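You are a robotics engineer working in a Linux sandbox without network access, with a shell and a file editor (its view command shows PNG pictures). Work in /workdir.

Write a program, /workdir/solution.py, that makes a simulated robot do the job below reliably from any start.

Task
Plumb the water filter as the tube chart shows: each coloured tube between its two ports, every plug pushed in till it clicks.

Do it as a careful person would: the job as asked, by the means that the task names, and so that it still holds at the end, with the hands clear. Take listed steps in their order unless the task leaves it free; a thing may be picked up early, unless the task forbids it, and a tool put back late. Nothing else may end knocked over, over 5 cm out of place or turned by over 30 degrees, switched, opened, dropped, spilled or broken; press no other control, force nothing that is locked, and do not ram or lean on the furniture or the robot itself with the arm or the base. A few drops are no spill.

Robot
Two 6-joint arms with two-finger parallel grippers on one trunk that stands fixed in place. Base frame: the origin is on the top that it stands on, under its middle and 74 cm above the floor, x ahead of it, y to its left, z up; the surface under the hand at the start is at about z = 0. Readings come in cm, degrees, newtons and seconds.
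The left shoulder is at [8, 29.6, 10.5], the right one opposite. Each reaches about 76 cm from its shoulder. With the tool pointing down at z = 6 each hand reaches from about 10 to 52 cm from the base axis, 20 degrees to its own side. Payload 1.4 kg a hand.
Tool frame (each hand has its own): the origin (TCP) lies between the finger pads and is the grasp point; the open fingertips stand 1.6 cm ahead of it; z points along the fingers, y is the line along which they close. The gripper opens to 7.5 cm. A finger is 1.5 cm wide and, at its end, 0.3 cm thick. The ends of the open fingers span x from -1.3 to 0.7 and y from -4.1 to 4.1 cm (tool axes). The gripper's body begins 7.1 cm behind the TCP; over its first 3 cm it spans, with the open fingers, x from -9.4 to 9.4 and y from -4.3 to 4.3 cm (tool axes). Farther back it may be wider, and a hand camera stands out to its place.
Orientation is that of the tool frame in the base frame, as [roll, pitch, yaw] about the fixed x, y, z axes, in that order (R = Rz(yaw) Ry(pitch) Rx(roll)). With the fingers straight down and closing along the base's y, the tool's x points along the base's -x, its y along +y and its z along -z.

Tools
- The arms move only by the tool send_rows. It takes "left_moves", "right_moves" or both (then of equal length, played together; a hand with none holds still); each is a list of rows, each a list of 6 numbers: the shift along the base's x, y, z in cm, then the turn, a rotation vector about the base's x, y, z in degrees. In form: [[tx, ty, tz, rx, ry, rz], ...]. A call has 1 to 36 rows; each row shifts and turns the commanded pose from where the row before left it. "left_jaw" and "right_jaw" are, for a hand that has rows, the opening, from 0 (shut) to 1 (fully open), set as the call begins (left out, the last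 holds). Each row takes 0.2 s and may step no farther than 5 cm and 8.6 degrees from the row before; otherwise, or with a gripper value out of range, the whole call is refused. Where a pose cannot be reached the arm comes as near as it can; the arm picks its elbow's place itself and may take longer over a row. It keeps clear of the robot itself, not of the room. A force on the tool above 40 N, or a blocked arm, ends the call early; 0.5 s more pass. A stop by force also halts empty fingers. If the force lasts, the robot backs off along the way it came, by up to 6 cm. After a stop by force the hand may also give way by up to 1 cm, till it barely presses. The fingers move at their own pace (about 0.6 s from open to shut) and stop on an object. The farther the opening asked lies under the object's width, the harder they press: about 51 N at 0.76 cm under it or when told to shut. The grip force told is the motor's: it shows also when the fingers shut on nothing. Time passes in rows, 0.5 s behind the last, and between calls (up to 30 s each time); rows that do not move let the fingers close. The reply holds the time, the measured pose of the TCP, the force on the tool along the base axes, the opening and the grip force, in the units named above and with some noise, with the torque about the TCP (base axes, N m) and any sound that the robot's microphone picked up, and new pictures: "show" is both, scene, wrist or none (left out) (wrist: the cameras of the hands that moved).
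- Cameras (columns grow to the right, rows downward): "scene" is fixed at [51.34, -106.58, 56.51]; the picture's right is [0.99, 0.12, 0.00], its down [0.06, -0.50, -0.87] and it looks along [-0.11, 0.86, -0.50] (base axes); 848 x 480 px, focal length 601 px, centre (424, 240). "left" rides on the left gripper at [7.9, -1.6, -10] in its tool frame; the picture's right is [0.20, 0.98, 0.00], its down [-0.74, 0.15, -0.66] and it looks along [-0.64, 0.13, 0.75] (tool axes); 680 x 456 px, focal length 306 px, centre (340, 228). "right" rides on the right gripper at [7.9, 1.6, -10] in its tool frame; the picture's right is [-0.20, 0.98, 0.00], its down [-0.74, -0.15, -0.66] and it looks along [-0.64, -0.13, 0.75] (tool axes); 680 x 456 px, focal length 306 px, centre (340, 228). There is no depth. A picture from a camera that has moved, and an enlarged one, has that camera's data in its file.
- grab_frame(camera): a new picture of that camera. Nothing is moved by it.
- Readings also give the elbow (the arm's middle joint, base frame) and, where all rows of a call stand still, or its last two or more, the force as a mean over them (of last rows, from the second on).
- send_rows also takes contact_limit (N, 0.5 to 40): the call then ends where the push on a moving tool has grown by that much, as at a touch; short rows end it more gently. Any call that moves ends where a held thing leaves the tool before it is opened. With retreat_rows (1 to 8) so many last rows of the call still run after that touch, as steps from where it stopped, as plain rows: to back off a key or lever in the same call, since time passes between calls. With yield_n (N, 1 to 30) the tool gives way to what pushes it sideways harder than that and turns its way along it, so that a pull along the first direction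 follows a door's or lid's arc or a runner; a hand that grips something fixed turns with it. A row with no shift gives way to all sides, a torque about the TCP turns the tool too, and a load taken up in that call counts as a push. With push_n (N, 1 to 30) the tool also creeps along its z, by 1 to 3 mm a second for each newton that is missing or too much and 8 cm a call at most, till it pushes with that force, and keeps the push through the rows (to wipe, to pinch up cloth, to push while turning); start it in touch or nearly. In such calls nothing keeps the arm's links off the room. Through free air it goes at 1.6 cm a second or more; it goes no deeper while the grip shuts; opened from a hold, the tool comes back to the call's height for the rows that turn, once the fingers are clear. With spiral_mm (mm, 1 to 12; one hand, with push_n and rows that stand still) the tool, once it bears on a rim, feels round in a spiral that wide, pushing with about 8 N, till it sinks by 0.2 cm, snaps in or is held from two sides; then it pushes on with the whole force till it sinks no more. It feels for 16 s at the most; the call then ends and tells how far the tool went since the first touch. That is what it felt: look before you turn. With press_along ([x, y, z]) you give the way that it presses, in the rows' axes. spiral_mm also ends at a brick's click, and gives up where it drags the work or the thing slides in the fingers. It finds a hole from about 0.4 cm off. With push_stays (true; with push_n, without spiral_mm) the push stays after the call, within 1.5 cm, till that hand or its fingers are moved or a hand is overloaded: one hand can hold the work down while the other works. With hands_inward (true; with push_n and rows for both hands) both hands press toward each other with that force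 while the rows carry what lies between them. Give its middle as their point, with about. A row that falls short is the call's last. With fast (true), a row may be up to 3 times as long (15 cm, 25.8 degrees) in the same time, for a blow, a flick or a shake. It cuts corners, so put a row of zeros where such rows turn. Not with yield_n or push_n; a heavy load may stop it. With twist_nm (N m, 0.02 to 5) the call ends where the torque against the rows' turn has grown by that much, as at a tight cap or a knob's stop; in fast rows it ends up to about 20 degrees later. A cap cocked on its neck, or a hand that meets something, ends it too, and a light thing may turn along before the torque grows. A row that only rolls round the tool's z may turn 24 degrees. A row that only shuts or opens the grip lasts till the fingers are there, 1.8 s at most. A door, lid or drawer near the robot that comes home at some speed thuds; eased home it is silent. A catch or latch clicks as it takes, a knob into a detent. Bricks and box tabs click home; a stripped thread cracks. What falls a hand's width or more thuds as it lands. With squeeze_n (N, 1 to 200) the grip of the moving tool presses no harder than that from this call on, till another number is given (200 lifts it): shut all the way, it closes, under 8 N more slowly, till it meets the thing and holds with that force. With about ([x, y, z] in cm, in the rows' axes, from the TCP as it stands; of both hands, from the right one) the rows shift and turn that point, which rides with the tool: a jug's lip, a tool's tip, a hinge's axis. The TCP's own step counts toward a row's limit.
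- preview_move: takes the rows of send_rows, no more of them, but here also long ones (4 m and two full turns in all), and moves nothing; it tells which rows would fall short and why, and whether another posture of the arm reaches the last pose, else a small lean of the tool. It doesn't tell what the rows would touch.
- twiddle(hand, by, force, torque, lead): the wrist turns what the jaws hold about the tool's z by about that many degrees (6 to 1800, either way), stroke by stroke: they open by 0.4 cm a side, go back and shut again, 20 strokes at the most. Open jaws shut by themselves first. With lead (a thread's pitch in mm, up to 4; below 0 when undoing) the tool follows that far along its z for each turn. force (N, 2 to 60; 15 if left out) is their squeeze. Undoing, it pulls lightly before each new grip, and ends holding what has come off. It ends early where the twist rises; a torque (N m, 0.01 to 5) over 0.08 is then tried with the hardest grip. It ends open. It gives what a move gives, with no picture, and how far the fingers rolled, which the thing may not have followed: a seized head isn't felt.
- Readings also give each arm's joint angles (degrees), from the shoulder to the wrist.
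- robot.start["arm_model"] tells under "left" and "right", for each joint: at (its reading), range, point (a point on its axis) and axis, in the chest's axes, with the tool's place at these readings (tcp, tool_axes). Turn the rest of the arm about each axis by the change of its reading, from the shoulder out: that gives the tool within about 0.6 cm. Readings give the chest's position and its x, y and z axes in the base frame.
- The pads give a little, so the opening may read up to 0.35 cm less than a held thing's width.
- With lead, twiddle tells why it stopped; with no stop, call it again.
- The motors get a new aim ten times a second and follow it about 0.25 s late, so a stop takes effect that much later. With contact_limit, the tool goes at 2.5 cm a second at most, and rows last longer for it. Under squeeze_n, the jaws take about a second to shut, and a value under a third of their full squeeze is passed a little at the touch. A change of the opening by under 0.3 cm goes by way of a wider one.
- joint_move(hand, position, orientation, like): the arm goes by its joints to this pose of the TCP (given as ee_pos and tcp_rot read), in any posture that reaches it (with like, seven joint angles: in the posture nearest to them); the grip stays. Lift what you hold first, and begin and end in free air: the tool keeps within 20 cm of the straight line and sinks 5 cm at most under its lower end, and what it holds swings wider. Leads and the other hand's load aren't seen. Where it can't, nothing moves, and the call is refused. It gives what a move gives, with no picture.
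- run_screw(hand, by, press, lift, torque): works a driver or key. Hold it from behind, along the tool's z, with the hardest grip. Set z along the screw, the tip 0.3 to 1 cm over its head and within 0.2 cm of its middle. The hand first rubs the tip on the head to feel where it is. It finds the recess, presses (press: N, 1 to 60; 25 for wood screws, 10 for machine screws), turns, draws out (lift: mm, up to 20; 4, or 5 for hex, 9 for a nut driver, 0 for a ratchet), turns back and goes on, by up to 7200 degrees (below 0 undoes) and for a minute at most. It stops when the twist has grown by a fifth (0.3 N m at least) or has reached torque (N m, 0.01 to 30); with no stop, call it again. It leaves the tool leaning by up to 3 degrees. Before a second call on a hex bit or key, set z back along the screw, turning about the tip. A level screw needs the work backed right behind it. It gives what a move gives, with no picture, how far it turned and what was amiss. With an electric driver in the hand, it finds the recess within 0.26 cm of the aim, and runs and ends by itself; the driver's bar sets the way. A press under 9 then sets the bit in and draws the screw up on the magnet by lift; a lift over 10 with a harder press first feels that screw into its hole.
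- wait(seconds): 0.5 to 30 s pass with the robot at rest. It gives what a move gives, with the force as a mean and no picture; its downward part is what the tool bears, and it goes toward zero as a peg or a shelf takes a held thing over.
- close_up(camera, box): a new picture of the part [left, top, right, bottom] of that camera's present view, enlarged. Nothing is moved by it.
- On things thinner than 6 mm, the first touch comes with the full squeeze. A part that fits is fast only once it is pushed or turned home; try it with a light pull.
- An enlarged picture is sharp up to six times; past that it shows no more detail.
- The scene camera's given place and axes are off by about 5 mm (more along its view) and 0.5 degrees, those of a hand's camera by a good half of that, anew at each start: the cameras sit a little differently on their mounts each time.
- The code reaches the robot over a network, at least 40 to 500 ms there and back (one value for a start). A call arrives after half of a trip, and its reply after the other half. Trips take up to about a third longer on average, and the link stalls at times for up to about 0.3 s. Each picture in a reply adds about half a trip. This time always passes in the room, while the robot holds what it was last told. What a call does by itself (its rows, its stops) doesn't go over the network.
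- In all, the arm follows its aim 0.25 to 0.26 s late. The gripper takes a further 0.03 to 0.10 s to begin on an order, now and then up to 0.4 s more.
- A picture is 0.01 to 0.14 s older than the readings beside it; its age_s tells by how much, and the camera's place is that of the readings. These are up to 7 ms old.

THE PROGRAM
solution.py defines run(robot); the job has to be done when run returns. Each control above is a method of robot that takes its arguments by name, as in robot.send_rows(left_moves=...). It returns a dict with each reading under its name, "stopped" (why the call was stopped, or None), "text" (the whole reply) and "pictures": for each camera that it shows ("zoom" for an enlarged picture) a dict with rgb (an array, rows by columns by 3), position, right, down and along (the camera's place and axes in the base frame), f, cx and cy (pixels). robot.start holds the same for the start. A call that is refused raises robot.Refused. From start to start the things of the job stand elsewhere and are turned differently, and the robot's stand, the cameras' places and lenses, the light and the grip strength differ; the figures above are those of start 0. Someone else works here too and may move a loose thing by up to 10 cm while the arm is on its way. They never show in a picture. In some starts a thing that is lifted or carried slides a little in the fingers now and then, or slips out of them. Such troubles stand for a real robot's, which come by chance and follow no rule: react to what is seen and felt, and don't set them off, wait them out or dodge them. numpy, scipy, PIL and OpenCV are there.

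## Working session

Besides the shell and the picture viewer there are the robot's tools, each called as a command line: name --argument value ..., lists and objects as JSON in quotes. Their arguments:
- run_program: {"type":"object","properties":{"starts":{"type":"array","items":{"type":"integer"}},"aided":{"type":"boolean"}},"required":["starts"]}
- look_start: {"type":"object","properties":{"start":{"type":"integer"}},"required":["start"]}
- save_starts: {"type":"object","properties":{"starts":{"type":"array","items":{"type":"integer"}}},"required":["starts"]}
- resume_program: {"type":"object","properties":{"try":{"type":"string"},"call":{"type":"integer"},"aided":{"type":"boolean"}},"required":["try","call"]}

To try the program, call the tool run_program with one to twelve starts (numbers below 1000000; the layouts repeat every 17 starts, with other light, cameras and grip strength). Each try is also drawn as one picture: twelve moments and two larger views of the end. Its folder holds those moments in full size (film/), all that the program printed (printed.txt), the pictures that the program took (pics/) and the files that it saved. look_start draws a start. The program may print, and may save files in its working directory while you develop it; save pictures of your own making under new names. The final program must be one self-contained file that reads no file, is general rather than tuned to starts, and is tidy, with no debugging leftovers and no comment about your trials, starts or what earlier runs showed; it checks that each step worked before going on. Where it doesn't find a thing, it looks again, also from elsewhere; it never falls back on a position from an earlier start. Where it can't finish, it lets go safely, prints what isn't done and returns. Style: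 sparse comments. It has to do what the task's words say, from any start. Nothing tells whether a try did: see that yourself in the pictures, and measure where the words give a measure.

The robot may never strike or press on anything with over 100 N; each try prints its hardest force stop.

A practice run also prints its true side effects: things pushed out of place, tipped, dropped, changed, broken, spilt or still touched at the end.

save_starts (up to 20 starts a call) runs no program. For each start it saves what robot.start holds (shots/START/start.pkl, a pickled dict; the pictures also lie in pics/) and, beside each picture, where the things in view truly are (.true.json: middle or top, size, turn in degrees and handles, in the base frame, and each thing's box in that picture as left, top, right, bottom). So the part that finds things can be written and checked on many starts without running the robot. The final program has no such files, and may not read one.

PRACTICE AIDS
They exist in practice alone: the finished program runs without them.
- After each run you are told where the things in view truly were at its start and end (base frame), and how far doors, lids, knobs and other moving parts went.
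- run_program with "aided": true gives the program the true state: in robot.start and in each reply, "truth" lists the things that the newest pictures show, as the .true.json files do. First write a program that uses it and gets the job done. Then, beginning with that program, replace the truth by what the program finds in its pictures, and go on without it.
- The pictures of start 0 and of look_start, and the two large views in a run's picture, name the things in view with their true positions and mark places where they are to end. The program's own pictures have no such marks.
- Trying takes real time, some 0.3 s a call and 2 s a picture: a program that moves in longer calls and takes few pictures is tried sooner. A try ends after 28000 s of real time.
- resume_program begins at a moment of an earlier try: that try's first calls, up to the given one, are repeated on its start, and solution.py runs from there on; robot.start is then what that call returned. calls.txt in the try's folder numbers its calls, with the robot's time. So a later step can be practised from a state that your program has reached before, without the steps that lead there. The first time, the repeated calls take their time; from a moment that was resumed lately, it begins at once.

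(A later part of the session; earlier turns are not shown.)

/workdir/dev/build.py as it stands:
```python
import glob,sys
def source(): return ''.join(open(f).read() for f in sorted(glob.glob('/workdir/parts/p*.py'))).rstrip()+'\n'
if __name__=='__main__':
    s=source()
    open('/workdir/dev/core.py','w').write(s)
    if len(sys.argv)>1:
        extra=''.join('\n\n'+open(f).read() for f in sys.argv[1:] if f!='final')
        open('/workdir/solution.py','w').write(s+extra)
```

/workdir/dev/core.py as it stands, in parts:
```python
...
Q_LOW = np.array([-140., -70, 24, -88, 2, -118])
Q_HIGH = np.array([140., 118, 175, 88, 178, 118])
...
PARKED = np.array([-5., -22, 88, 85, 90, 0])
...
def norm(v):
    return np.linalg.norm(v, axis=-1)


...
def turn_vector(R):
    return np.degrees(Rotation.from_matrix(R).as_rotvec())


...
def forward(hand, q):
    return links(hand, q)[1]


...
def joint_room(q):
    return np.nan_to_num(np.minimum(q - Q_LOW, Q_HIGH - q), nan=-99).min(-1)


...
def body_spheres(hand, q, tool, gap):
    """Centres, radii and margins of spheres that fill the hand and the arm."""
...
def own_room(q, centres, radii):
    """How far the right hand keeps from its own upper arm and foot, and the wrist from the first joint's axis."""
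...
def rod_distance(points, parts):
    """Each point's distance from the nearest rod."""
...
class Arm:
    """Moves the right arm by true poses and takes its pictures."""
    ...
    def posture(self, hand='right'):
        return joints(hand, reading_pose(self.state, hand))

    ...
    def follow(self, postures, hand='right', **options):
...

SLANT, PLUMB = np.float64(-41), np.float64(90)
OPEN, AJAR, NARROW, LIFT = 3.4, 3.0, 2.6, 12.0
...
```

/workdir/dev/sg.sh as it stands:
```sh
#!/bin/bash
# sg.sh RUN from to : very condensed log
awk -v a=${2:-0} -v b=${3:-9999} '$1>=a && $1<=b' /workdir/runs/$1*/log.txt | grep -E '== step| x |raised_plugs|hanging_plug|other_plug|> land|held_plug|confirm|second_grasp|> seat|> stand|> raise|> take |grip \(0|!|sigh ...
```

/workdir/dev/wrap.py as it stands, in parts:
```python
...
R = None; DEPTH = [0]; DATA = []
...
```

```bash
cd /workdir/dev; W=230 ./sg.sh 038_start125 111 500 | cut -c1-230 | head -120; W=230 ./sg.sh 038_start160 0 999 | grep -B6 -A6 "meet\|missed"
```

```text
111 == step black []
113 > take (black ([70. -24.39 0.75] [-0.46 0.89 0. ] 0.72) 130.00 -30.00 0.00 
115 confirm ([70.11 -24.81 0.69] [-0.46 0.89 -0. ] [0.42]) from ([70. -24.39 0.75] [-0.46 0.89 0. ]) 
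120 < grip (0.00) = 1.27 
126 == step black []
128 > take (black ([31.36 -26.25 0.75] [-0.64 0.77 0. ] 0.61) -95.00 0.00 -10.00 
131 confirm ([31.33 -25.87 0.75] [-0.64 0.77 0. ] [0.78]) from ([31.36 -26.25 0.75] [-0.64 0.77 0. ]) 
136 < grip (0.00) = 1.32 
143 == step black []
145 > take (black ([27.38 -26.48 0.75] [0.4 0.92 0. ] 0.78) -41.00 0.00 0.00 
147 confirm ([27.46 -26.53 0.75] [0.4 0.92 0. ] [0.52]) from ([27.38 -26.48 0.75] [0.4 0.92 0. ]) 
150 < grip (0.00) = 1.33 
152 > seat (black 4 170.00 (3.50 3.90))
153 < sight_hole (black 4) = [44.16 -25.25 6.1 ] off [-0.12 0.42 -0. ] 
154 < held_plug = (([-0.22 -0. 1.27] [-0.67 -0. 0.75]) 1.27) from [-0.22 -0. 1.41] th -40.9 -> -41.8 
154 > land (black [44.16 -25.25 6.1 ] 170.00 [1.03 -0.96 -0. ])
156 < hanging_plug = ([48.74 -23.54 9.5 ] [-0.24 -0.11 -0.96] 0.68) 
156 < other_plug (black) = [48.74 -23.54 0. ] 
162 < hanging_plug = ([48.32 -23.48 8.31] [0.04 -0.09 -0.99] 0.66) 
162 < other_plug (black [48.21 -23.51 8.5 ]) = [48.32 -23.48 0. ] 
163 ! ['heard: snap'] F [-2.2, 1.1, 21.6] at [42.19, -24.89, 7.39]
168 == step black [(4)]
172 < hanging_plug = ([48.5 -23.49 8.23] [0.03 -0.15 -0.99] 0.69) 
172 second_grasp (0.08 -40.00 20.00 290.00)
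174 confirm ([48.36 -23.52 8.23] [0.03 -0.15 -0.99] [0.58]) from ([48.5 -23.49 8.23] [0.03 -0.15 -0.99]) 
178 < grip (0.00) = 0.79 
178 > stand (black ([48.55 -23.75 6.55] [0.03 -0.15 -0.99]))
180 == step black [(4)]
184 < hanging_plug = ([49.83 -26.19 5.43] [0.03 -0.4 -0.91] 0.54) 
184 second_grasp (-9.81 -40.00 30.00 290.00)
184 > raise_plug
184 second_grasp (-0.00 -35.00 20.00 300.00)
186 confirm ([49.9 -25.87 5.29] [0.03 -0.4 -0.91] [0.45]) from ([49.83 -26.19 5.43] [0.03 -0.4 -0.91]) 
189 < grip (0.15) = 0.55 
189 > stand (black ([47.92 -23.7 8.5 ] [-0.04 -0.14 -0.99]))
194 == step black [(4)]
198 < hanging_plug = ([48.76 -22.45 8.1 ] [0.07 0. -1. ] 0.43) 
200 < hanging_plug = ([48.91 -22.63 8.31] [0.05 -0.02 -1. ] 0.50) 
200 second_grasp (-0.45 -40.00 80.00 290.00)
202 confirm ([48.82 -22.47 8.29] [0.05 -0.02 -1. ] [0.53]) from ([48.91 -22.63 8.31] [0.05 -0.02 -1. ]) 
206 < grip (0.00) = 1.33 
207 > seat (black 7 290.00 (1.50 3.00))
208 < sight_hole (black 7) = [62.1 -18.63 6.1 ] off [0.26 0.24 0. ] 
209 < held_plug = (([-0.21 -0. 1.46] [-0.66 0. 0.75]) 1.34) from [-0.44 -0. 1.53] th -39.8 -> -41.6 
214 ! ['heard: snap'] F [-2.2, -1.2, 20.5] at [59.61, -19.04, 7.82]
219 == step blue []
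221 > take (blue ([21.64 -0.92 0.75] [1. -0.07 0. ] 0.99) -80.00 0.00 0.00 
223 confirm ([22.15 -0.85 0.75] [1. -0.06 0. ] [0.95]) | [20.0, -0.7, 0.8]t84 [20.2, 4.7, 0.8]t91
228 < grip (0.00) = 1.35 
235 == step blue []
237 > take (blue ([35.08 -29.9 0.75] [0.99 -0.12 0. ] 1.02) -41.00 0.00 0.00 
239 confirm ([35.1 -29.75 0.75] [1. -0.05 0. ] [0.54]) | [32.8, -35.0, 0.8]t90 [33.5, -29.6, 0.8]t90
242 < grip (0.00) = 1.29 
244 > seat (blue 6 290.00 (3.50 3.90))
245 < sight_hole (blue 6) = [53.83 -27.51 6.1 ] off [0.12 0.18 0. ] 
246 < held_plug = (([-0.18 -0. 1.23] [-0.67 0. 0.75]) 1.50) from [-0.29 0. 1.52] th -40.6 -> -41.8 [46.5, -29.1, 11.5]t10 [50.3, -30.9, 12.6]t3 
250 ! ['heard: snap'] F [-3.8, -0.6, 20.6] at [51.89, -27.71, 8.14]
255 == step blue [(6)]
259 < hanging_plug = ([49.98 -25.84 6.08] [0.21 -0.11 -0.97] 0.76) [48.1, -25.4, 5.9]t10 [51.9, -27.1, 6.9]t0 
259 second_grasp (1.41 -40.00 70.00 290.00)
261 confirm ([49.98 -25.57 6.05] [0.21 -0.11 -0.97] [0.63]) | [48.1, -25.4, 5.9]t10 [51.9, -27.1, 6.9]t0
266 < grip (0.00) = 1.35 
267 > seat (blue 5 290.00 (1.50 3.00))
270 < sight_hole (blue 5) = [46.87 -28.16 6.1 ] off [0.01 0.03 -0. ] 
271 < held_plug = (([-0.22 -0. 1.21] [-0.6 -0. 0.8]) 1.19) from [-0.27 0. 1.3 ] th -40.1 -> -36.8 [45.8, -31.0, 10.3]t2 [51.9, -27.1, 6.9]t1 
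271 < held_plug = (([-0.2 -0. 1.19] [-0.6 -0. 0.8]) 1.18) from [-0.96 0. 0.62] th -60.1 -> -36.7 [45.8, -31.0, 10.3]t2 [51.9, -27.1, 6.9]t1 
271 < held_plug = (([0.26 -0. 1.1 ] [-0.86 -0. 0.51]) 0.55) from [-0.12 0. 1.33] th -60.1 -> -59.5 [45.8, -31.0, 10.3]t2 [51.9, -27.1, 6.9]t1 
271 < held_plug = (([-0.23 -0. 1.24] [-0.6 -0. 0.8]) 1.20) from [-0.33 0. 1.15] th -20.1 -> -36.6 [45.8, -31.0, 10.3]t2 [51.9, -27.1, 6.9]t1 
271 < held_plug = (([-0.21 -0. 1.24] [-0.59 -0. 0.81]) 1.15) from [0.51 0. 1.86] th -20.1 -> -36.0 [45.8, -31.0, 10.3]t2 [51.9, -27.1, 6.9]t1 
276 ! ['heard: snap'] F [-1.0, -0.8, 22.9] at [45.04, -28.01, 8.35]
281 == step yellow []
283 > take (yellow ([51.43 -44.01 0.75] [-0.62 0.79 0. ] 0.94) 115.00 0.00 0.00 
285 confirm ([51.5 -43.81 0.75] [-0.61 0.79 0. ] [0.8]) | [49.5, -43.2, 0.8]t90 [53.6, -40.0, 0.8]t90
288 < grip (0.00) = 1.28 
295 == step yellow []
297 > take (yellow ([34.58 -25.63 0.75] [-0.48 0.88 0. ] 0.90) -85.00 0.00 0.00 
299 confirm ([34.49 -25.08 0.75] [-0.48 0.88 0. ] [0.99]) | [26.0, -28.6, 0.8]t90 [32.4, -24.7, 0.8]t90
302 < grip (0.00) = 1.32 
309 == step yellow []
311 > take (yellow ([32.41 -29.23 0.75] [0.59 0.81 0. ] 0.97) -41.00 0.00 0.00 
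313 confirm ([32.34 -29.34 0.75] [0.6 0.8 0. ] [0.72]) | [27.2, -26.0, 0.8]t90 [30.6, -28.7, 0.8]t90
316 < grip (0.00) = 1.30 
318 > seat (yellow 9 190.00 (3.50 3.90))
319 < sight_hole (yellow 9) = [51.3 -8.78 6.1 ] off [0.19 0.2 -0. ] 
320 < held_plug = (([-0.31 -0. 1.36] [-0.68 0. 0.73]) 1.40) from [-0.29 -0. 1.5 ] th -40.7 -> -42.8 [44.0, -10.3, 9.7]t11 [45.6, -6.3, 12.0]t2 
320 > land (yellow [51.3 -8.78 6.1 ] 190.00 [-0.4 0.36 -0. ])
322 < hanging_plug = ([48.99 -12.12 9.16] [0.09 0.11 -0.99] 0.69) [46.9, -11.7, 8.7]t11 [49.0, -8.0, 11.0]t0 
322 < other_plug (yellow) = [48.99 -12.12 0. ] 
336 < hanging_plug = ([48.98 -12.17 8.23] [0.03 0.16 -0.99] 0.65) [47.1, -11.8, 8.2]t9 [49.1, -8.4, 7.5]t0 
336 < other_plug (yellow [48.78 -11.96 8.5 ]) = [48.98 -12.17 0. ] 
337 ! ['heard: snap'] F [-1.6, 0.5, 21.5] at [49.03, -8.86, 7.37]
342 == step yellow [(9)]
346 < hanging_plug = ([49.09 -12.32 8.33] [0.06 0.17 -0.98] 0.73) [47.1, -11.8, 8.2]t9 [49.1, -8.4, 6.9]t0 
346 second_grasp (2.02 -45.00 290.00 190.00)
348 confirm ([49.19 -12.06 8.39] [0.06 0.17 -0.98] [0.75]) | [47.1, -11.8, 8.2]t9 [49.1, -8.4, 6.9]t0
353 < grip (0.00) = 1.31 
354 > seat (yellow 2 190.00 (1.50 3.00))
355 < sight_hole (yellow 2) = [34.56 -16.47 6.1 ] off [0.12 0.29 0. ] 
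356 < held_plug = (([-0.39 -0. 1.02] [-0.72 0. 0.7 ]) 1.44) from [-0.39 -0. 1.43] th -44.8 -> -45.7 [30.0, -14.8, 10.3]t1 [49.1, -8.4, 6.9]t1 
365 ! ['heard: snap'] F [-2.4, 0.6, 23.4] at [32.83, -17.15, 7.54]
370 == step orange []
374 > take (orange ([31.32 14.91 0.75] [0.93 -0.36 0. ] 0.99) 70.00 15.00 0.00 
376 confirm ([31.18 14.95 0.75] [0.92 -0.38 -0.01] [0.78]) | [27.2, 10.1, 0.8]t90 [29.0, 14.9, 0.8]t90
381 < grip (0.00) = 1.37 
382 ! ['right hand out of reach, approached as far as the arm can: row 6 (row 6: the arm would meet the other arm; short by 0.9 cm and 0.0 degrees)'] F [-0.7, -2.3, -0.7] at [30.11, 14.03, 9.58]
383 ! ['right hand out of reach, approached as far as the arm can: row 1 (row 1: the arm would meet the other arm; short by 0.9 cm and 2.0 degrees)'] F [1.0, 4.5, 0.7] at [30.18, 14.03, 9.85]
384 ! ['right hand out of reach, approached as far as the arm can: row 1 (row 1: the arm would meet the other arm; short by 0.9 cm and 2.0 degrees)'] F [0.7, -0.2, 0.0] at [30.16, 14.04, 9.82]
384 x travel the arm fell short
384 x lay_down the arm fell short
385 ! ['right hand out of reach, approached as far as the arm can: row 1 (row 1: the arm would meet the other arm; short by 1.5 cm and 0.0 degrees)'] F [-0.3, 0.9, 0.3] at [30.16, 14.04, 9.82]
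386 ! ['right hand out of reach, approached as far as the arm can: row 1 (row 1: the arm would meet the other arm; short by 1.0 cm and 2.0 degrees)'] F [-0.2, 0.0, 0.4] at [30.16, 14.04, 9.82]
387 ! ['right hand out of reach, approached as far as the arm can: row 1 (row 1: the arm would meet the other arm; short by 1.0 cm and 2.0 degrees)'] F [0.0, 0.4, -0.7] at [30.17, 14.03, 9.82]
387 x travel the arm fell short
387 x lay_down the arm fell short
390 == step orange []
392 > take (orange ([29.13 10.23 0.75] [0.91 -0.41 0. ] 1.00) 75.00 0.00 20.00 
394 confirm ([29.14 10.29 0.75] [0.9 -0.43 0. ] [0.99]) | [27.1, 10.2, 0.8]t90 [29.3, 15.6, 0.8]t90
397 < grip (0.00) = 0.00 
397 x take the fingers missed its plug
403 == step orange []
351 second_grasp (1.84 -45.00 290.00 200.00)
353 confirm ([37.86 -12.27 8.28] [0.02 0.11 -0.99] [0.66]) | [37.6, -8.5, 6.9]t0 [35.7, -12.0, 8.3]t9
357 < grip (0.00) = 1.30 
358 > seat (orange 1 200.00 (1.50 3.00))
359 < sight_hole (orange 1) = [23.69 -17.84 6.1 ] off [0.15 0.15 0. ] 
360 < held_plug = (([-0.46 -0. 0.98] [-0.73 0. 0.68]) 1.41) from [-0.35 -0. 1.38] th -45.0 -> -46.8 [37.5, -8.5, 6.9]t1 [18.6, -16.7, 10.3]t2 
364 ! ["right hand out of reach, approached as far as the arm can: row 4 (row 4: the arm would meet the robot's body; short by 0.5 cm and 1.0 degrees)", 'heard: snap'] F [-0.6, -0.5, 21.3] at [22.33, -19.16, 7.73]
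366 ! ["right hand out of reach, approached as far as the arm can: row 5 (row 5: the arm would meet the robot's body; short by 1.5 cm and 4.0 degrees)"] F [-4.8, 1.8, 16.7] at [22.48, -19.1, 7.8]
369 == step red []
372 > take (red ([64.84 -33.2 0.75] [-0.67 0.74 0. ] 0.98) 130.00 0.00 20.00 
374 confirm ([64.96 -33.62 0.75] [-0.66 0.75 0. ] [0.59]) | [58.7, -36.1, 0.8]t90 [62.6, -32.6, 0.8]t90
378 < grip (0.00) = 1.29 
384 == step red []
386 > take (red ([29.29 -33.15 0.75] [-0.79 0.61 0. ] 0.86) -85.00 0.00 -40.00 
388 confirm ([28.97 -32.76 0.75] [-0.79 0.62 0. ] [1.01]) | [23.3, -37.5, 0.8]t90 [26.9, -32.3, 0.8]t90
391 < grip (0.00) = 2.57 
391 x take the fingers missed its plug
393 == step red []
395 > take (red ([25.27 -37.98 0.75] [-0.84 0.54 0. ] 1.01) 95.00 0.00 0.00 
397 confirm ([25.75 -38.31 0.75] [-0.85 0.53 0. ] [0.87]) | [23.3, -37.5, 0.8]t90 [26.8, -32.5, 0.8]t90
400 < grip (0.00) = 1.32 
408 == step red []
410 > take (red ([24.94 10.19 0.75] [1. -0.07 0. ] 0.93) -41.00 0.00 0.00 
```

```bash
cd /workdir/dev; for d in ../runs/0[23]*_start{6,23,40,57,74,91,142,125}; do [ -f $d/log.txt ] && { echo $d; grep -E "> take \(green|confirm" $d/log.txt | grep -A1 "take (green" | head -2 | sed -E 's/np.float64//g; s/ +/ /g' | cut -c1-220; }; done 2>/dev/null; grep -m3 pick_options ../runs/038_start125/log.txt;  grep -m3 -B3 "> take (green" ../runs/038_start125/log.txt | cut -c1-300; ls ../runs/038_start125/pics | head -30
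```

```text
../runs/022_start6
../runs/023_start6
../runs/024_start6
../runs/026_start23
 298 749 > take (green ([11.35 -8.05 0.75] [-0.26 -0.96 0. ] 0.98) 95.00 0.00 0.00 (([ 6.84 -6.88 0.75] [-0.23 -0.97 0. ] 0.88)))
 300 763 confirm ([11.62 -7.65 0.75] [-0.27 -0.96 0. ] [0.89]) from ([11.35 -8.05 0.75] [-0.26 -0.96 0. ]) [4.9, -7.0, 0.7] y168 t90 [9.4, -8.1, 0.7] y165 t90
../runs/027_start40
 249 658 > take (green ([11.23 -7.07 0.75] [-0.77 -0.64 0. ] 0.93) 95.00 0.00 0.00 (([ 8.63 -4.59 0.75] [-0.67 -0.74 0. ] 0.74)))
 251 668 confirm ([11.55 -6.9 0.75] [-0.77 -0.64 0. ] [0.92]) from ([11.23 -7.07 0.75] [-0.77 -0.64 0. ]) [6.4, -4.7, 0.8] y133 t90 [9.0, -7.2, 0.8] y-46 t90
../runs/031_start57
 296 717 > take (green ([24.14 8.13 0.75] [-1. 0.01 0. ] 0.89) -95.00 0.00 0.00 (([24.01 1.4 0.75] [-1. -0.09 0. ] 0.91)))
 299 732 confirm ([24.08 8.14 0.75] [-1. 0.09 0. ] [0.97]) from ([24.14 8.13 0.75] [-1. 0.01 0. ]) [21.9, 8.2, 0.8] y172 t86 [21.7, 1.5, 0.8] y171 t84
../runs/033_start74
 18 69 > take (green ([11.45 -8. 0.75] [-0.26 -0.97 0. ] 0.87) 95.00 0.00 0.00 (([ 6.92 -6.86 0.75] [-0.17 -0.99 0. ] 0.69)))
 20 82 confirm ([11.72 -7.66 0.75] [-0.25 -0.97 0. ] [0.9]) from ([11.45 -8. 0.75] [-0.26 -0.97 0. ]) [4.9, -7.0, 0.7] y168 t90 [9.4, -8.1, 0.7] y165 t90
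../runs/034_start74
../runs/037_start142
 198 431 > take (green ([24.52 -0.68 0.75] [-0.89 0.45 0. ] 0.79) -95.00 0.00 0.00 (([26.87 3.04 0.75] [-0.95 0.3 0. ] 0.92)))
 200 441 confirm ([24.36 -0.65 0.75] [-0.83 0.56 0. ] [0.89]) from ([24.52 -0.68 0.75] [-0.89 0.45 0. ]) [24.5, 2.9, 1.2] y137 t66 [22.3, -0.8, 1.3] y137 t64
../runs/038_start125
 20 74 > take (green ([11.34 -7.99 0.75] [-0.25 -0.97 0. ] 0.80) 125.00 0.00 0.00 (([11.64 -6.28 0.44])))
 22 82 confirm ([11.72 -7.92 0.75] [-0.27 -0.96 0. ] [0.8]) from ([11.34 -7.99 0.75] [-0.25 -0.97 0. ]) [4.9, -7.0, 0.7] y168 t90 [9.4, -8.1, 0.7] y165 t90
  20   74  < pick_options  =  [(0.85, 1, 125, 0, 0), (0.45, 1, 110, -7, 0), (0.25, 1, 95, -7, -10), (-0.45, 1, -120, -7, 40)] 
  33  100  < pick_options  =  [(0.88, -1, 120, 0, 0), (0.76, -1, 115, 0, 0), (0.37, -1, 95, -7, 0), (-0.29, 1, -115, 0, 40)] 
  52  138  < pick_options  =  [(0.85, 1, 125, 0, 0), (0.44, 1, 115, 0, 0), (0.25, -1, 125, 0, 0), (0.25, 1, 95, -7, -10), (-0.43, -1, 100, -15, 0)] 
  20   74  < find_free  = (([11.34 -7.99  0.75] [-0.25 -0.97  0.  ] 0.80))  [0.7s]
  20   74  < first_ports  = {1:(2.56 8 180.00) -1:(1.97 3 180.00)}  [0.9s]
  20   74  < pick_options  =  [(0.85, 1, 125, 0, 0), (0.45, 1, 110, -7, 0), (0.25, 1, 95, -7, -10), (-0.45, 1, -120, -7, 40)] 
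  20   74  > take (green ([11.34 -7.99  0.75] [-0.25 -0.97  0.  ] 0.80) 125.00 0.00 0.00 (([11.64 -6.28  0.44])))
--
  33  100  < find_free  = (([11.77 -7.91  0.75] [-0.26 -0.97  0.  ] 0.92))  [0.7s]
  33  100  < first_ports  = {1:(2.56 8 180.00) -1:(1.97 3 180.00)}  [0.8s]
  33  100  < pick_options  =  [(0.88, -1, 120, 0, 0), (0.76, -1, 115, 0, 0), (0.37, -1, 95, -7, 0), (-0.29, 1, -115, 0, 40)] 
  33  100  > take (green ([11.77 -7.91  0.75] [-0.26 -0.97  0.  ] 0.92) 120.00 0.00 0.00 (([12.54 -5.57  0.44])))
--
  52  138  < find_free  = (([11.65 -7.72  0.75] [-0.27 -0.96  0.  ] 0.92) ([ 8.88 -8.21  3.86] [-0.25 -0.97 -0.05] 0.68))  [1.5s]
  52  138  < first_ports  = {1:(2.55 8 180.00) -1:(1.95 3 180.00)}  [0.9s]
  52  138  < pick_options  =  [(0.85, 1, 125, 0, 0), (0.44, 1, 115, 0, 0), (0.25, -1, 125, 0, 0), (0.25, 1, 95, -7, -10), (-0.43, -1, 100, -15, 0)] 
  52  138  > take (green ([11.65 -7.72  0.75] [-0.27 -0.96  0.  ] 0.92) 125.00 0.00 0.00 (([ 8.88 -8.21  3.86] [-0.25 -0.97 -0.05] 0.68)))
000_left.json
000_left.png
000_right.json
000_right.png
000_scene.json
000_scene.png
005_right.json
005_right.png
008_right.json
008_right.png
011_right.json
011_right.png
014_right.json
014_right.png
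017_right.json
017_right.png
019_right.json
019_right.png
022_right.json
022_right.png
025_right.json
025_right.png
027_right.json
027_right.png
030_right.json
030_right.png
041_right.json
041_right.png
044_right.json
044_right.png
```

```bash
cd /workdir/dev; cat > x_guard.py <<'E'
import pickle,os,time
def run(robot):
    seed=int(os.getcwd().split('start')[-1].split('_')[0]); rng=np.random.default_rng(seed)
    arm=Arm(robot); left,right=arm.posture('left'),arm.posture()
    arm.follow([left, np.r_[left[0], -15, 110, 80, 90, 0], PARKED], 'left')
    home=np.array([30.,-10,90,70,90,0])
    arm.follow([right, np.r_[right[0], -20, 100, 82, 90, 0],home], gap=3.0)
    home=arm.posture(); R=arm.room.robot; out=[]
    def rooms(q):
        ce,ra,ma=body_spheres('right',q,forward('right',q),3.0)
        rob=(rod_distance(ce.reshape(-1,3),R[:-4]).reshape(ce.shape[:2])-ra-ma).min(1)
        return own_room(q,ce,ra),rob,(ce[...,2]-ra).min(1)
    mode=seed%2; t0=time.time()
    while len(out)<500 and time.time()-t0<330:
        q=rng.uniform(Q_LOW+4,Q_HIGH-4,(3000,6))
        q[:,0]=rng.uniform(-40,70,3000) if mode==0 else rng.uniform(35,125,3000)
        T=forward('right',q); q=q[(T[:,2,2]<-0.2)&(T[:,2,3]<26)&(T[:,2,3]>0.5)]
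        own,rob,z=rooms(q)
        q=q[(z>-0.5)&((own<-0.5)&(own>-2.5)&(rob>6) if mode==0 else (rob<-1.5)&(rob>-3.5)&(own>5))]
        for goal in q[:8]:
            near=goal+rng.normal(0,9,(200,6)); near=near[joint_room(near)>3]
            if not len(near): continue
            o,r,z=rooms(near); good=(o>5)&(r>5)
            if not good.any(): continue
            near=near[good]; near=near[norm(near-goal).argmin()]
            way=np.r_[np.linspace(home,near,7)[1:],np.linspace(near,goal,31)[1:]]
            o,r,z=rooms(way[:6])
            if min(o.min(),r.min())<4: continue
            P=forward('right',np.r_[[home],way])
            rows=[np.r_[b[:3,3]-a[:3,3],turn_vector(b[:3,:3]@a[:3,:3].T)].tolist() for a,b in zip(P,P[1:])]
            try: rep=robot.preview_move(right_moves=rows)
            except robot.Refused as e: print('refused',e); continue
            out.append((way,rep['text']))
            if len(out)<3: print(rep['text'][:700])
    print(len(out))
    pickle.dump(dict(out=out,left=arm.posture('left')),open('guard.pkl','wb'))
E
python3 build.py x_guard.py
```

```text
(no output)
```

run_program --starts '[0,1,2,3,5,6]' --aided true

```text
start 0: the program ran to its end; ended at 167 s after 507 calls; force stops 0; side effects: none; picture: runs/039_start0/film.png
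truly, at the start (base frame, cm): red tube middle [57.6, -50.6, 0.4]; red tube plug middle [50.1, -45.1, 0.8], turned 41.0 degrees; red tube plug middle [54.3, -41.9, 0.8], turned -147.0 degrees; orange tube middle [17.2, 17.8, 0.4]; orange tube plug middle [20.6, 8.3, 0.8], turned -156.0 degrees; orange tube plug middle [24.8, 11.3, 0.8], turned 46.0 degrees; yellow tube middle [48.8, -55.0, 0.4]; yellow tube plug middle [40.8, -48.8, 0.8], turned 42.0 degrees; yellow tube plug middle [44.9, -45.7, 0.8], turned -147.0 degrees; green tube plug middle [2.1, -10.4, 0.8], turned 59.0 degrees; blue tube middle [8.1, 1.9, 0.5]; blue tube plug middle [12.5, -4.0, 0.8], turned -127.0 degrees; blue tube plug middle [15.3, 0.4, 0.8], turned 61.0 degrees; black tube middle [70.3, -37.0, 0.4]; black tube plug middle [60.6, -33.7, 0.8], turned 61.0 degrees; black tube plug middle [63.5, -29.4, 0.8], turned -128.0 degrees
truly, at the end (base frame, cm): red tube middle [57.6, -50.6, 0.4]; red tube plug middle [50.1, -45.1, 0.8], turned 41.0 degrees; red tube plug middle [54.3, -41.9, 0.8], turned -147.0 degrees; orange tube middle [17.2, 17.8, 0.4]; orange tube plug middle [20.6, 8.3, 0.8], turned -156.0 degrees; orange tube plug middle [24.8, 11.3, 0.8], turned 46.0 degrees; yellow tube middle [48.8, -55.0, 0.4]; yellow tube plug middle [40.8, -48.8, 0.8], turned 42.0 degrees; yellow tube plug middle [44.9, -45.7, 0.8], turned -147.0 degrees; green tube middle [-7.3, -6.5, 0.4]; green tube plug middle [2.1, -10.4, 0.8], turned 59.0 degrees; blue tube middle [8.1, 1.9, 0.5]; blue tube plug middle [12.5, -4.0, 0.8], turned -127.0 degrees; blue tube plug middle [15.3, 0.4, 0.8], turned 61.0 degrees; black tube middle [70.3, -37.0, 0.4]; black tube plug middle [60.6, -33.7, 0.8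], turned 61.0 degrees
right hand would fall short: row 36 (row 36: the arm would meet the robot's body; short by 0.5 cm and 1.0 degrees; no clear posture reaches the last pose from here; it does with the tool turned by [-7.0, 8.0, -11.0] degrees about the base axes)
every row is in reach
505

start 1: the program ran to its end; ended at 51 s after 505 calls; force stops 0; side effects: none; picture: runs/039_start1/film.png
truly, at the start (base frame, cm): red tube middle [36.5, -65.4, 0.4]; red tube plug middle [36.1, -56.1, 0.8], turned -10.0 degrees; red tube plug middle [41.2, -57.4, 0.8], turned 162.0 degrees; orange tube middle [49.8, 8.9, 0.4]; orange tube plug middle [48.7, -1.1, 0.8], turned 179.0 degrees; orange tube plug middle [53.9, -0.3, 0.8], turned 20.0 degrees; yellow tube middle [14.9, -55.6, 0.4]; yellow tube plug middle [12.7, -45.7, 0.8], turned 2.0 degrees; yellow tube plug middle [17.9, -46.0, 0.8], turned 173.0 degrees; green tube middle [27.5, 10.5, 0.4]; green tube plug middle [25.0, 0.6, 0.8], turned 175.0 degrees; green tube plug middle [30.2, 0.6, 0.8], turned 7.0 degrees; blue tube middle [37.5, 10.2, 0.5]; blue tube plug middle [33.7, 4.0, 0.8], turned 166.0 degrees; blue tube plug middle [38.8, 3.0, 0.8], turned -6.0 degrees; black tube middle [47.5, -66.6, 0.4]
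truly, at the end (base frame, cm): red tube middle [36.5, -65.4, 0.4]; red tube plug middle [36.1, -56.1, 0.8], turned -10.0 degrees; red tube plug middle [41.2, -57.4, 0.8], turned 162.0 degrees; orange tube middle [49.8, 8.9, 0.4]; orange tube plug middle [48.7, -1.1, 0.8], turned 179.0 degrees; orange tube plug middle [53.9, -0.3, 0.8], turned 20.0 degrees; yellow tube middle [14.9, -55.6, 0.4]; yellow tube plug middle [12.7, -45.7, 0.8], turned 2.0 degrees; yellow tube plug middle [17.9, -46.0, 0.8], turned 173.0 degrees; green tube middle [27.5, 10.5, 0.4]; green tube plug middle [25.0, 0.6, 0.8], turned 175.0 degrees; green tube plug middle [30.2, 0.6, 0.8], turned 7.0 degrees; blue tube middle [37.5, 10.2, 0.5]; blue tube plug middle [33.7, 4.0, 0.8], turned 166.0 degrees; blue tube plug middle [38.8, 3.0, 0.8], turned -6.0 degrees; black tube middle [47.5, -66.6, 0.4]
right hand would fall short: row 17, 18, 19, 20, 21, 22, 23, 24, 25, 26, 27, 28, 29, 30, 31, 32, 33, 34, 35, 36 (row 17: the arm would meet the other arm; short by 0.4 cm and 0.0 degrees; no clear posture reaches the last pose from here; it does with the tool turned by [12.0, 7.0, 5.0] degrees about the base axes)
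every row is in reach
503

start 2: the program ran to its end; ended at 100 s after 502 calls; force stops 0; side effects: none; picture: runs/039_start2/film.png
truly, at the start (base frame, cm): red tube middle [38.3, -61.5, 0.4]; red tube plug middle [33.8, -53.3, 0.8], turned 16.0 degrees; red tube plug middle [38.9, -52.2, 0.8], turned -172.0 degrees; orange tube middle [46.1, 9.3, 0.4]; orange tube plug middle [44.4, -0.7, 0.8], turned 175.0 degrees; orange tube plug middle [49.5, -0.2, 0.8], turned 16.0 degrees; yellow tube middle [18.7, -61.7, 0.4]; yellow tube plug middle [15.3, -52.2, 0.8], turned 10.0 degrees; yellow tube plug middle [20.4, -51.7, 0.8], turned -179.0 degrees; green tube middle [21.2, 10.5, 0.4]; blue tube middle [34.9, 6.3, 0.5]; blue tube plug middle [32.6, -0.7, 0.8], turned 178.0 degrees; black tube middle [53.3, -59.7, 0.4]; black tube plug middle [51.9, -49.5, 0.8], turned -2.0 degrees; black tube plug middle [57.1, -50.2, 0.8], turned 169.0 degrees; water filter unit middle [33.9, -26.4, 3.0], turned -94.0 degrees
truly, at the end (base frame, cm): red tube middle [38.3, -61.5, 0.4]; red tube plug middle [33.8, -53.3, 0.8], turned 16.0 degrees; red tube plug middle [38.9, -52.2, 0.8], turned -172.0 degrees; orange tube middle [46.1, 9.3, 0.4]; orange tube plug middle [44.4, -0.7, 0.8], turned 175.0 degrees; orange tube plug middle [49.5, -0.2, 0.8], turned 16.0 degrees; yellow tube middle [18.7, -61.7, 0.4]; yellow tube plug middle [15.3, -52.2, 0.8], turned 10.0 degrees; yellow tube plug middle [20.4, -51.7, 0.8], turned -179.0 degrees; green tube middle [21.2, 10.5, 0.4]; blue tube middle [34.9, 6.3, 0.5]; blue tube plug middle [32.6, -0.7, 0.8], turned 178.0 degrees; blue tube plug middle [37.8, -0.4, 0.8], turned 6.0 degrees;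 black tube middle [53.3, -59.7, 0.4]; black tube plug middle [51.9, -49.5, 0.8], turned -2.0 degrees; black tube plug middle [57.1, -50.2, 0.8], turned 169.0 degrees
every row is in reach
every row is in reach
500

start 3: the program ran to its end; ended at 136 s after 505 calls; force stops 0; side effects: none; picture: runs/039_start3/film.png
truly, at the start (base frame, cm): red tube middle [65.0, -42.4, 0.4]; red tube plug middle [57.7, -36.6, 0.8], turned 39.0 degrees; red tube plug middle [61.9, -33.6, 0.8], turned -149.0 degrees; orange tube middle [24.5, 25.5, 0.4]; orange tube plug middle [26.4, 15.6, 0.8], turned -165.0 degrees; orange tube plug middle [31.0, 17.9, 0.8], turned 37.0 degrees; yellow tube middle [55.7, -52.8, 0.4]; yellow tube plug middle [48.7, -45.5, 0.8], turned 33.0 degrees; yellow tube plug middle [53.3, -43.0, 0.8], turned -156.0 degrees; green tube middle [6.7, 6.1, 0.4]; green tube plug middle [9.6, -3.8, 0.8], turned -154.0 degrees; green tube plug middle [14.0, -1.1, 0.8], turned 37.0 degrees; blue tube middle [16.1, 10.8, 0.5]; blue tube plug middle [19.8, 4.5, 0.8], turned -133.0 degrees; blue tube plug middle [23.0, 8.6, 0.8], turned 55.0 degrees; black tube middle [75.1, -32.0, 0.4]
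truly, at the end (base frame, cm): red tube middle [65.0, -42.4, 0.4]; red tube plug middle [57.7, -36.6, 0.8], turned 39.0 degrees; red tube plug middle [61.9, -33.6, 0.8], turned -149.0 degrees; orange tube middle [24.5, 25.5, 0.4]; orange tube plug middle [26.4, 15.6, 0.8], turned -165.0 degrees; orange tube plug middle [31.0, 17.9, 0.8], turned 37.0 degrees; yellow tube middle [55.7, -52.8, 0.4]; yellow tube plug middle [48.7, -45.5, 0.8], turned 33.0 degrees; yellow tube plug middle [53.3, -43.0, 0.8], turned -156.0 degrees; green tube middle [6.7, 6.1, 0.4]; green tube plug middle [9.6, -3.8, 0.8], turned -154.0 degrees; green tube plug middle [14.0, -1.1, 0.8], turned 37.0 degrees; blue tube middle [16.1, 10.8, 0.5]; blue tube plug middle [19.8, 4.5, 0.8], turned -133.0 degrees; blue tube plug middle [23.0, 8.6, 0.8], turned 55.0 degrees; black tube middle [75.1, -32.0, 0.4]
right hand would fall short: row 32, 33, 34, 35, 36 (row 32: the arm would meet the robot's body; short by 0.6 cm and 1.0 degrees; no clear posture reaches the last pose from here; it does with the tool turned by [4.0, -7.0, 13.0] degrees about the base axes)
every row is in reach
503

start 5: the program ran to its end; ended at 152 s after 502 calls; force stops 0; side effects: none; picture: runs/039_start5/film.png
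truly, at the start (base frame, cm): red tube middle [37.0, -66.4, 0.4]; red tube plug middle [34.4, -57.5, 0.8], turned 3.0 degrees; red tube plug middle [39.6, -57.5, 0.8], turned 175.0 degrees; orange tube middle [46.5, 13.5, 0.4]; orange tube plug middle [44.1, 3.7, 0.8], turned 171.0 degrees; orange tube plug middle [49.3, 3.8, 0.8], turned 12.0 degrees; yellow tube middle [23.9, -66.6, 0.4]; yellow tube plug middle [22.2, -56.7, 0.8], turned -1.0 degrees; yellow tube plug middle [27.4, -57.2, 0.8], turned 170.0 degrees; green tube middle [29.6, 11.4, 0.4]; green tube plug middle [28.5, 1.2, 0.8], turned -15.0 degrees; blue tube middle [39.2, 8.2, 0.5]; blue tube plug middle [34.1, 3.0, 0.8], turned 152.0 degrees; black tube middle [46.7, -66.7, 0.4]; black tube plug middle [42.9, -57.2, 0.8], turned 12.0 degrees; black tube plug middle [48.1, -56.5, 0.8], turned -177.0 degrees
truly, at the end (base frame, cm): red tube middle [37.0, -66.4, 0.4]; red tube plug middle [34.4, -57.5, 0.8], turned 3.0 degrees; red tube plug middle [39.6, -57.5, 0.8], turned 175.0 degrees; orange tube middle [46.5, 13.5, 0.4]; orange tube plug middle [44.1, 3.7, 0.8], turned 171.0 degrees; orange tube plug middle [49.3, 3.8, 0.8], turned 12.0 degrees; yellow tube middle [23.9, -66.6, 0.4]; yellow tube plug middle [22.2, -56.7, 0.8], turned -1.0 degrees; yellow tube plug middle [27.4, -57.2, 0.8], turned 170.0 degrees; green tube middle [29.6, 11.4, 0.4]; green tube plug middle [23.6, 3.1, 0.8], turned 154.0 degrees; green tube plug middle [28.5, 1.2, 0.8], turned -15.0 degrees; blue tube middle [39.2, 8.2, 0.5]; blue tube plug middle [34.1, 3.0, 0.8], turned 152.0 degrees; blue tube plug middle [38.9, 0.9, 0.8], turned -20.0 degrees; black tube middle [46.7, -66.7, 0.4]
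every row is in reach
every row is in reach
500

start 6: the program ran to its end; ended at 86 s after 504 calls; force stops 0; side effects: none; picture: runs/039_start6/film.png
truly, at the start (base frame, cm): red tube middle [63.7, -44.1, 0.4]; red tube plug middle [57.8, -36.9, 0.8], turned 27.0 degrees; red tube plug middle [62.5, -34.9, 0.8], turned -161.0 degrees; orange tube middle [19.0, 16.0, 0.4]; orange tube plug middle [27.2, 10.1, 0.8], turned -122.0 degrees; orange tube plug middle [29.0, 14.9, 0.8], turned 80.0 degrees; yellow tube middle [57.5, -49.3, 0.4]; yellow tube plug middle [49.5, -43.2, 0.8], turned 42.0 degrees; yellow tube plug middle [53.6, -40.0, 0.8], turned -147.0 degrees; green tube middle [9.6, 2.0, 0.6]; green tube plug middle [4.9, -7.0, 0.7], turned 168.0 degrees; green tube plug middle [9.4, -8.1, 0.7], turned 165.0 degrees; blue tube middle [13.3, 2.4, 0.8]; blue tube plug middle [20.0, -0.7, 0.8], turned 60.0 degrees; blue tube plug middle [20.2, 4.7, 0.8], turned 90.0 degrees; black tube middle [74.6, -31.2, 0.4]
truly, at the end (base frame, cm): red tube middle [63.7, -44.1, 0.4]; red tube plug middle [57.8, -36.9, 0.8], turned 27.0 degrees; red tube plug middle [62.5, -34.9, 0.8], turned -161.0 degrees; orange tube middle [19.0, 16.0, 0.4]; orange tube plug middle [27.2, 10.1, 0.8], turned -122.0 degrees; orange tube plug middle [29.0, 14.9, 0.8], turned 80.0 degrees; yellow tube middle [57.5, -49.3, 0.4]; yellow tube plug middle [49.5, -43.2, 0.8], turned 42.0 degrees; yellow tube plug middle [53.6, -40.0, 0.8], turned -147.0 degrees; green tube middle [9.6, 2.0, 0.6]; green tube plug middle [4.9, -7.0, 0.7], turned 168.0 degrees; green tube plug middle [9.4, -8.1, 0.7], turned 165.0 degrees; blue tube middle [13.3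, 2.4, 0.8]; blue tube plug middle [20.0, -0.7, 0.8], turned 60.0 degrees; blue tube plug middle [20.2, 4.7, 0.8], turned 90.0 degrees; black tube middle [74.6, -31.2, 0.4]
every row is in reach
every row is in reach
502
```

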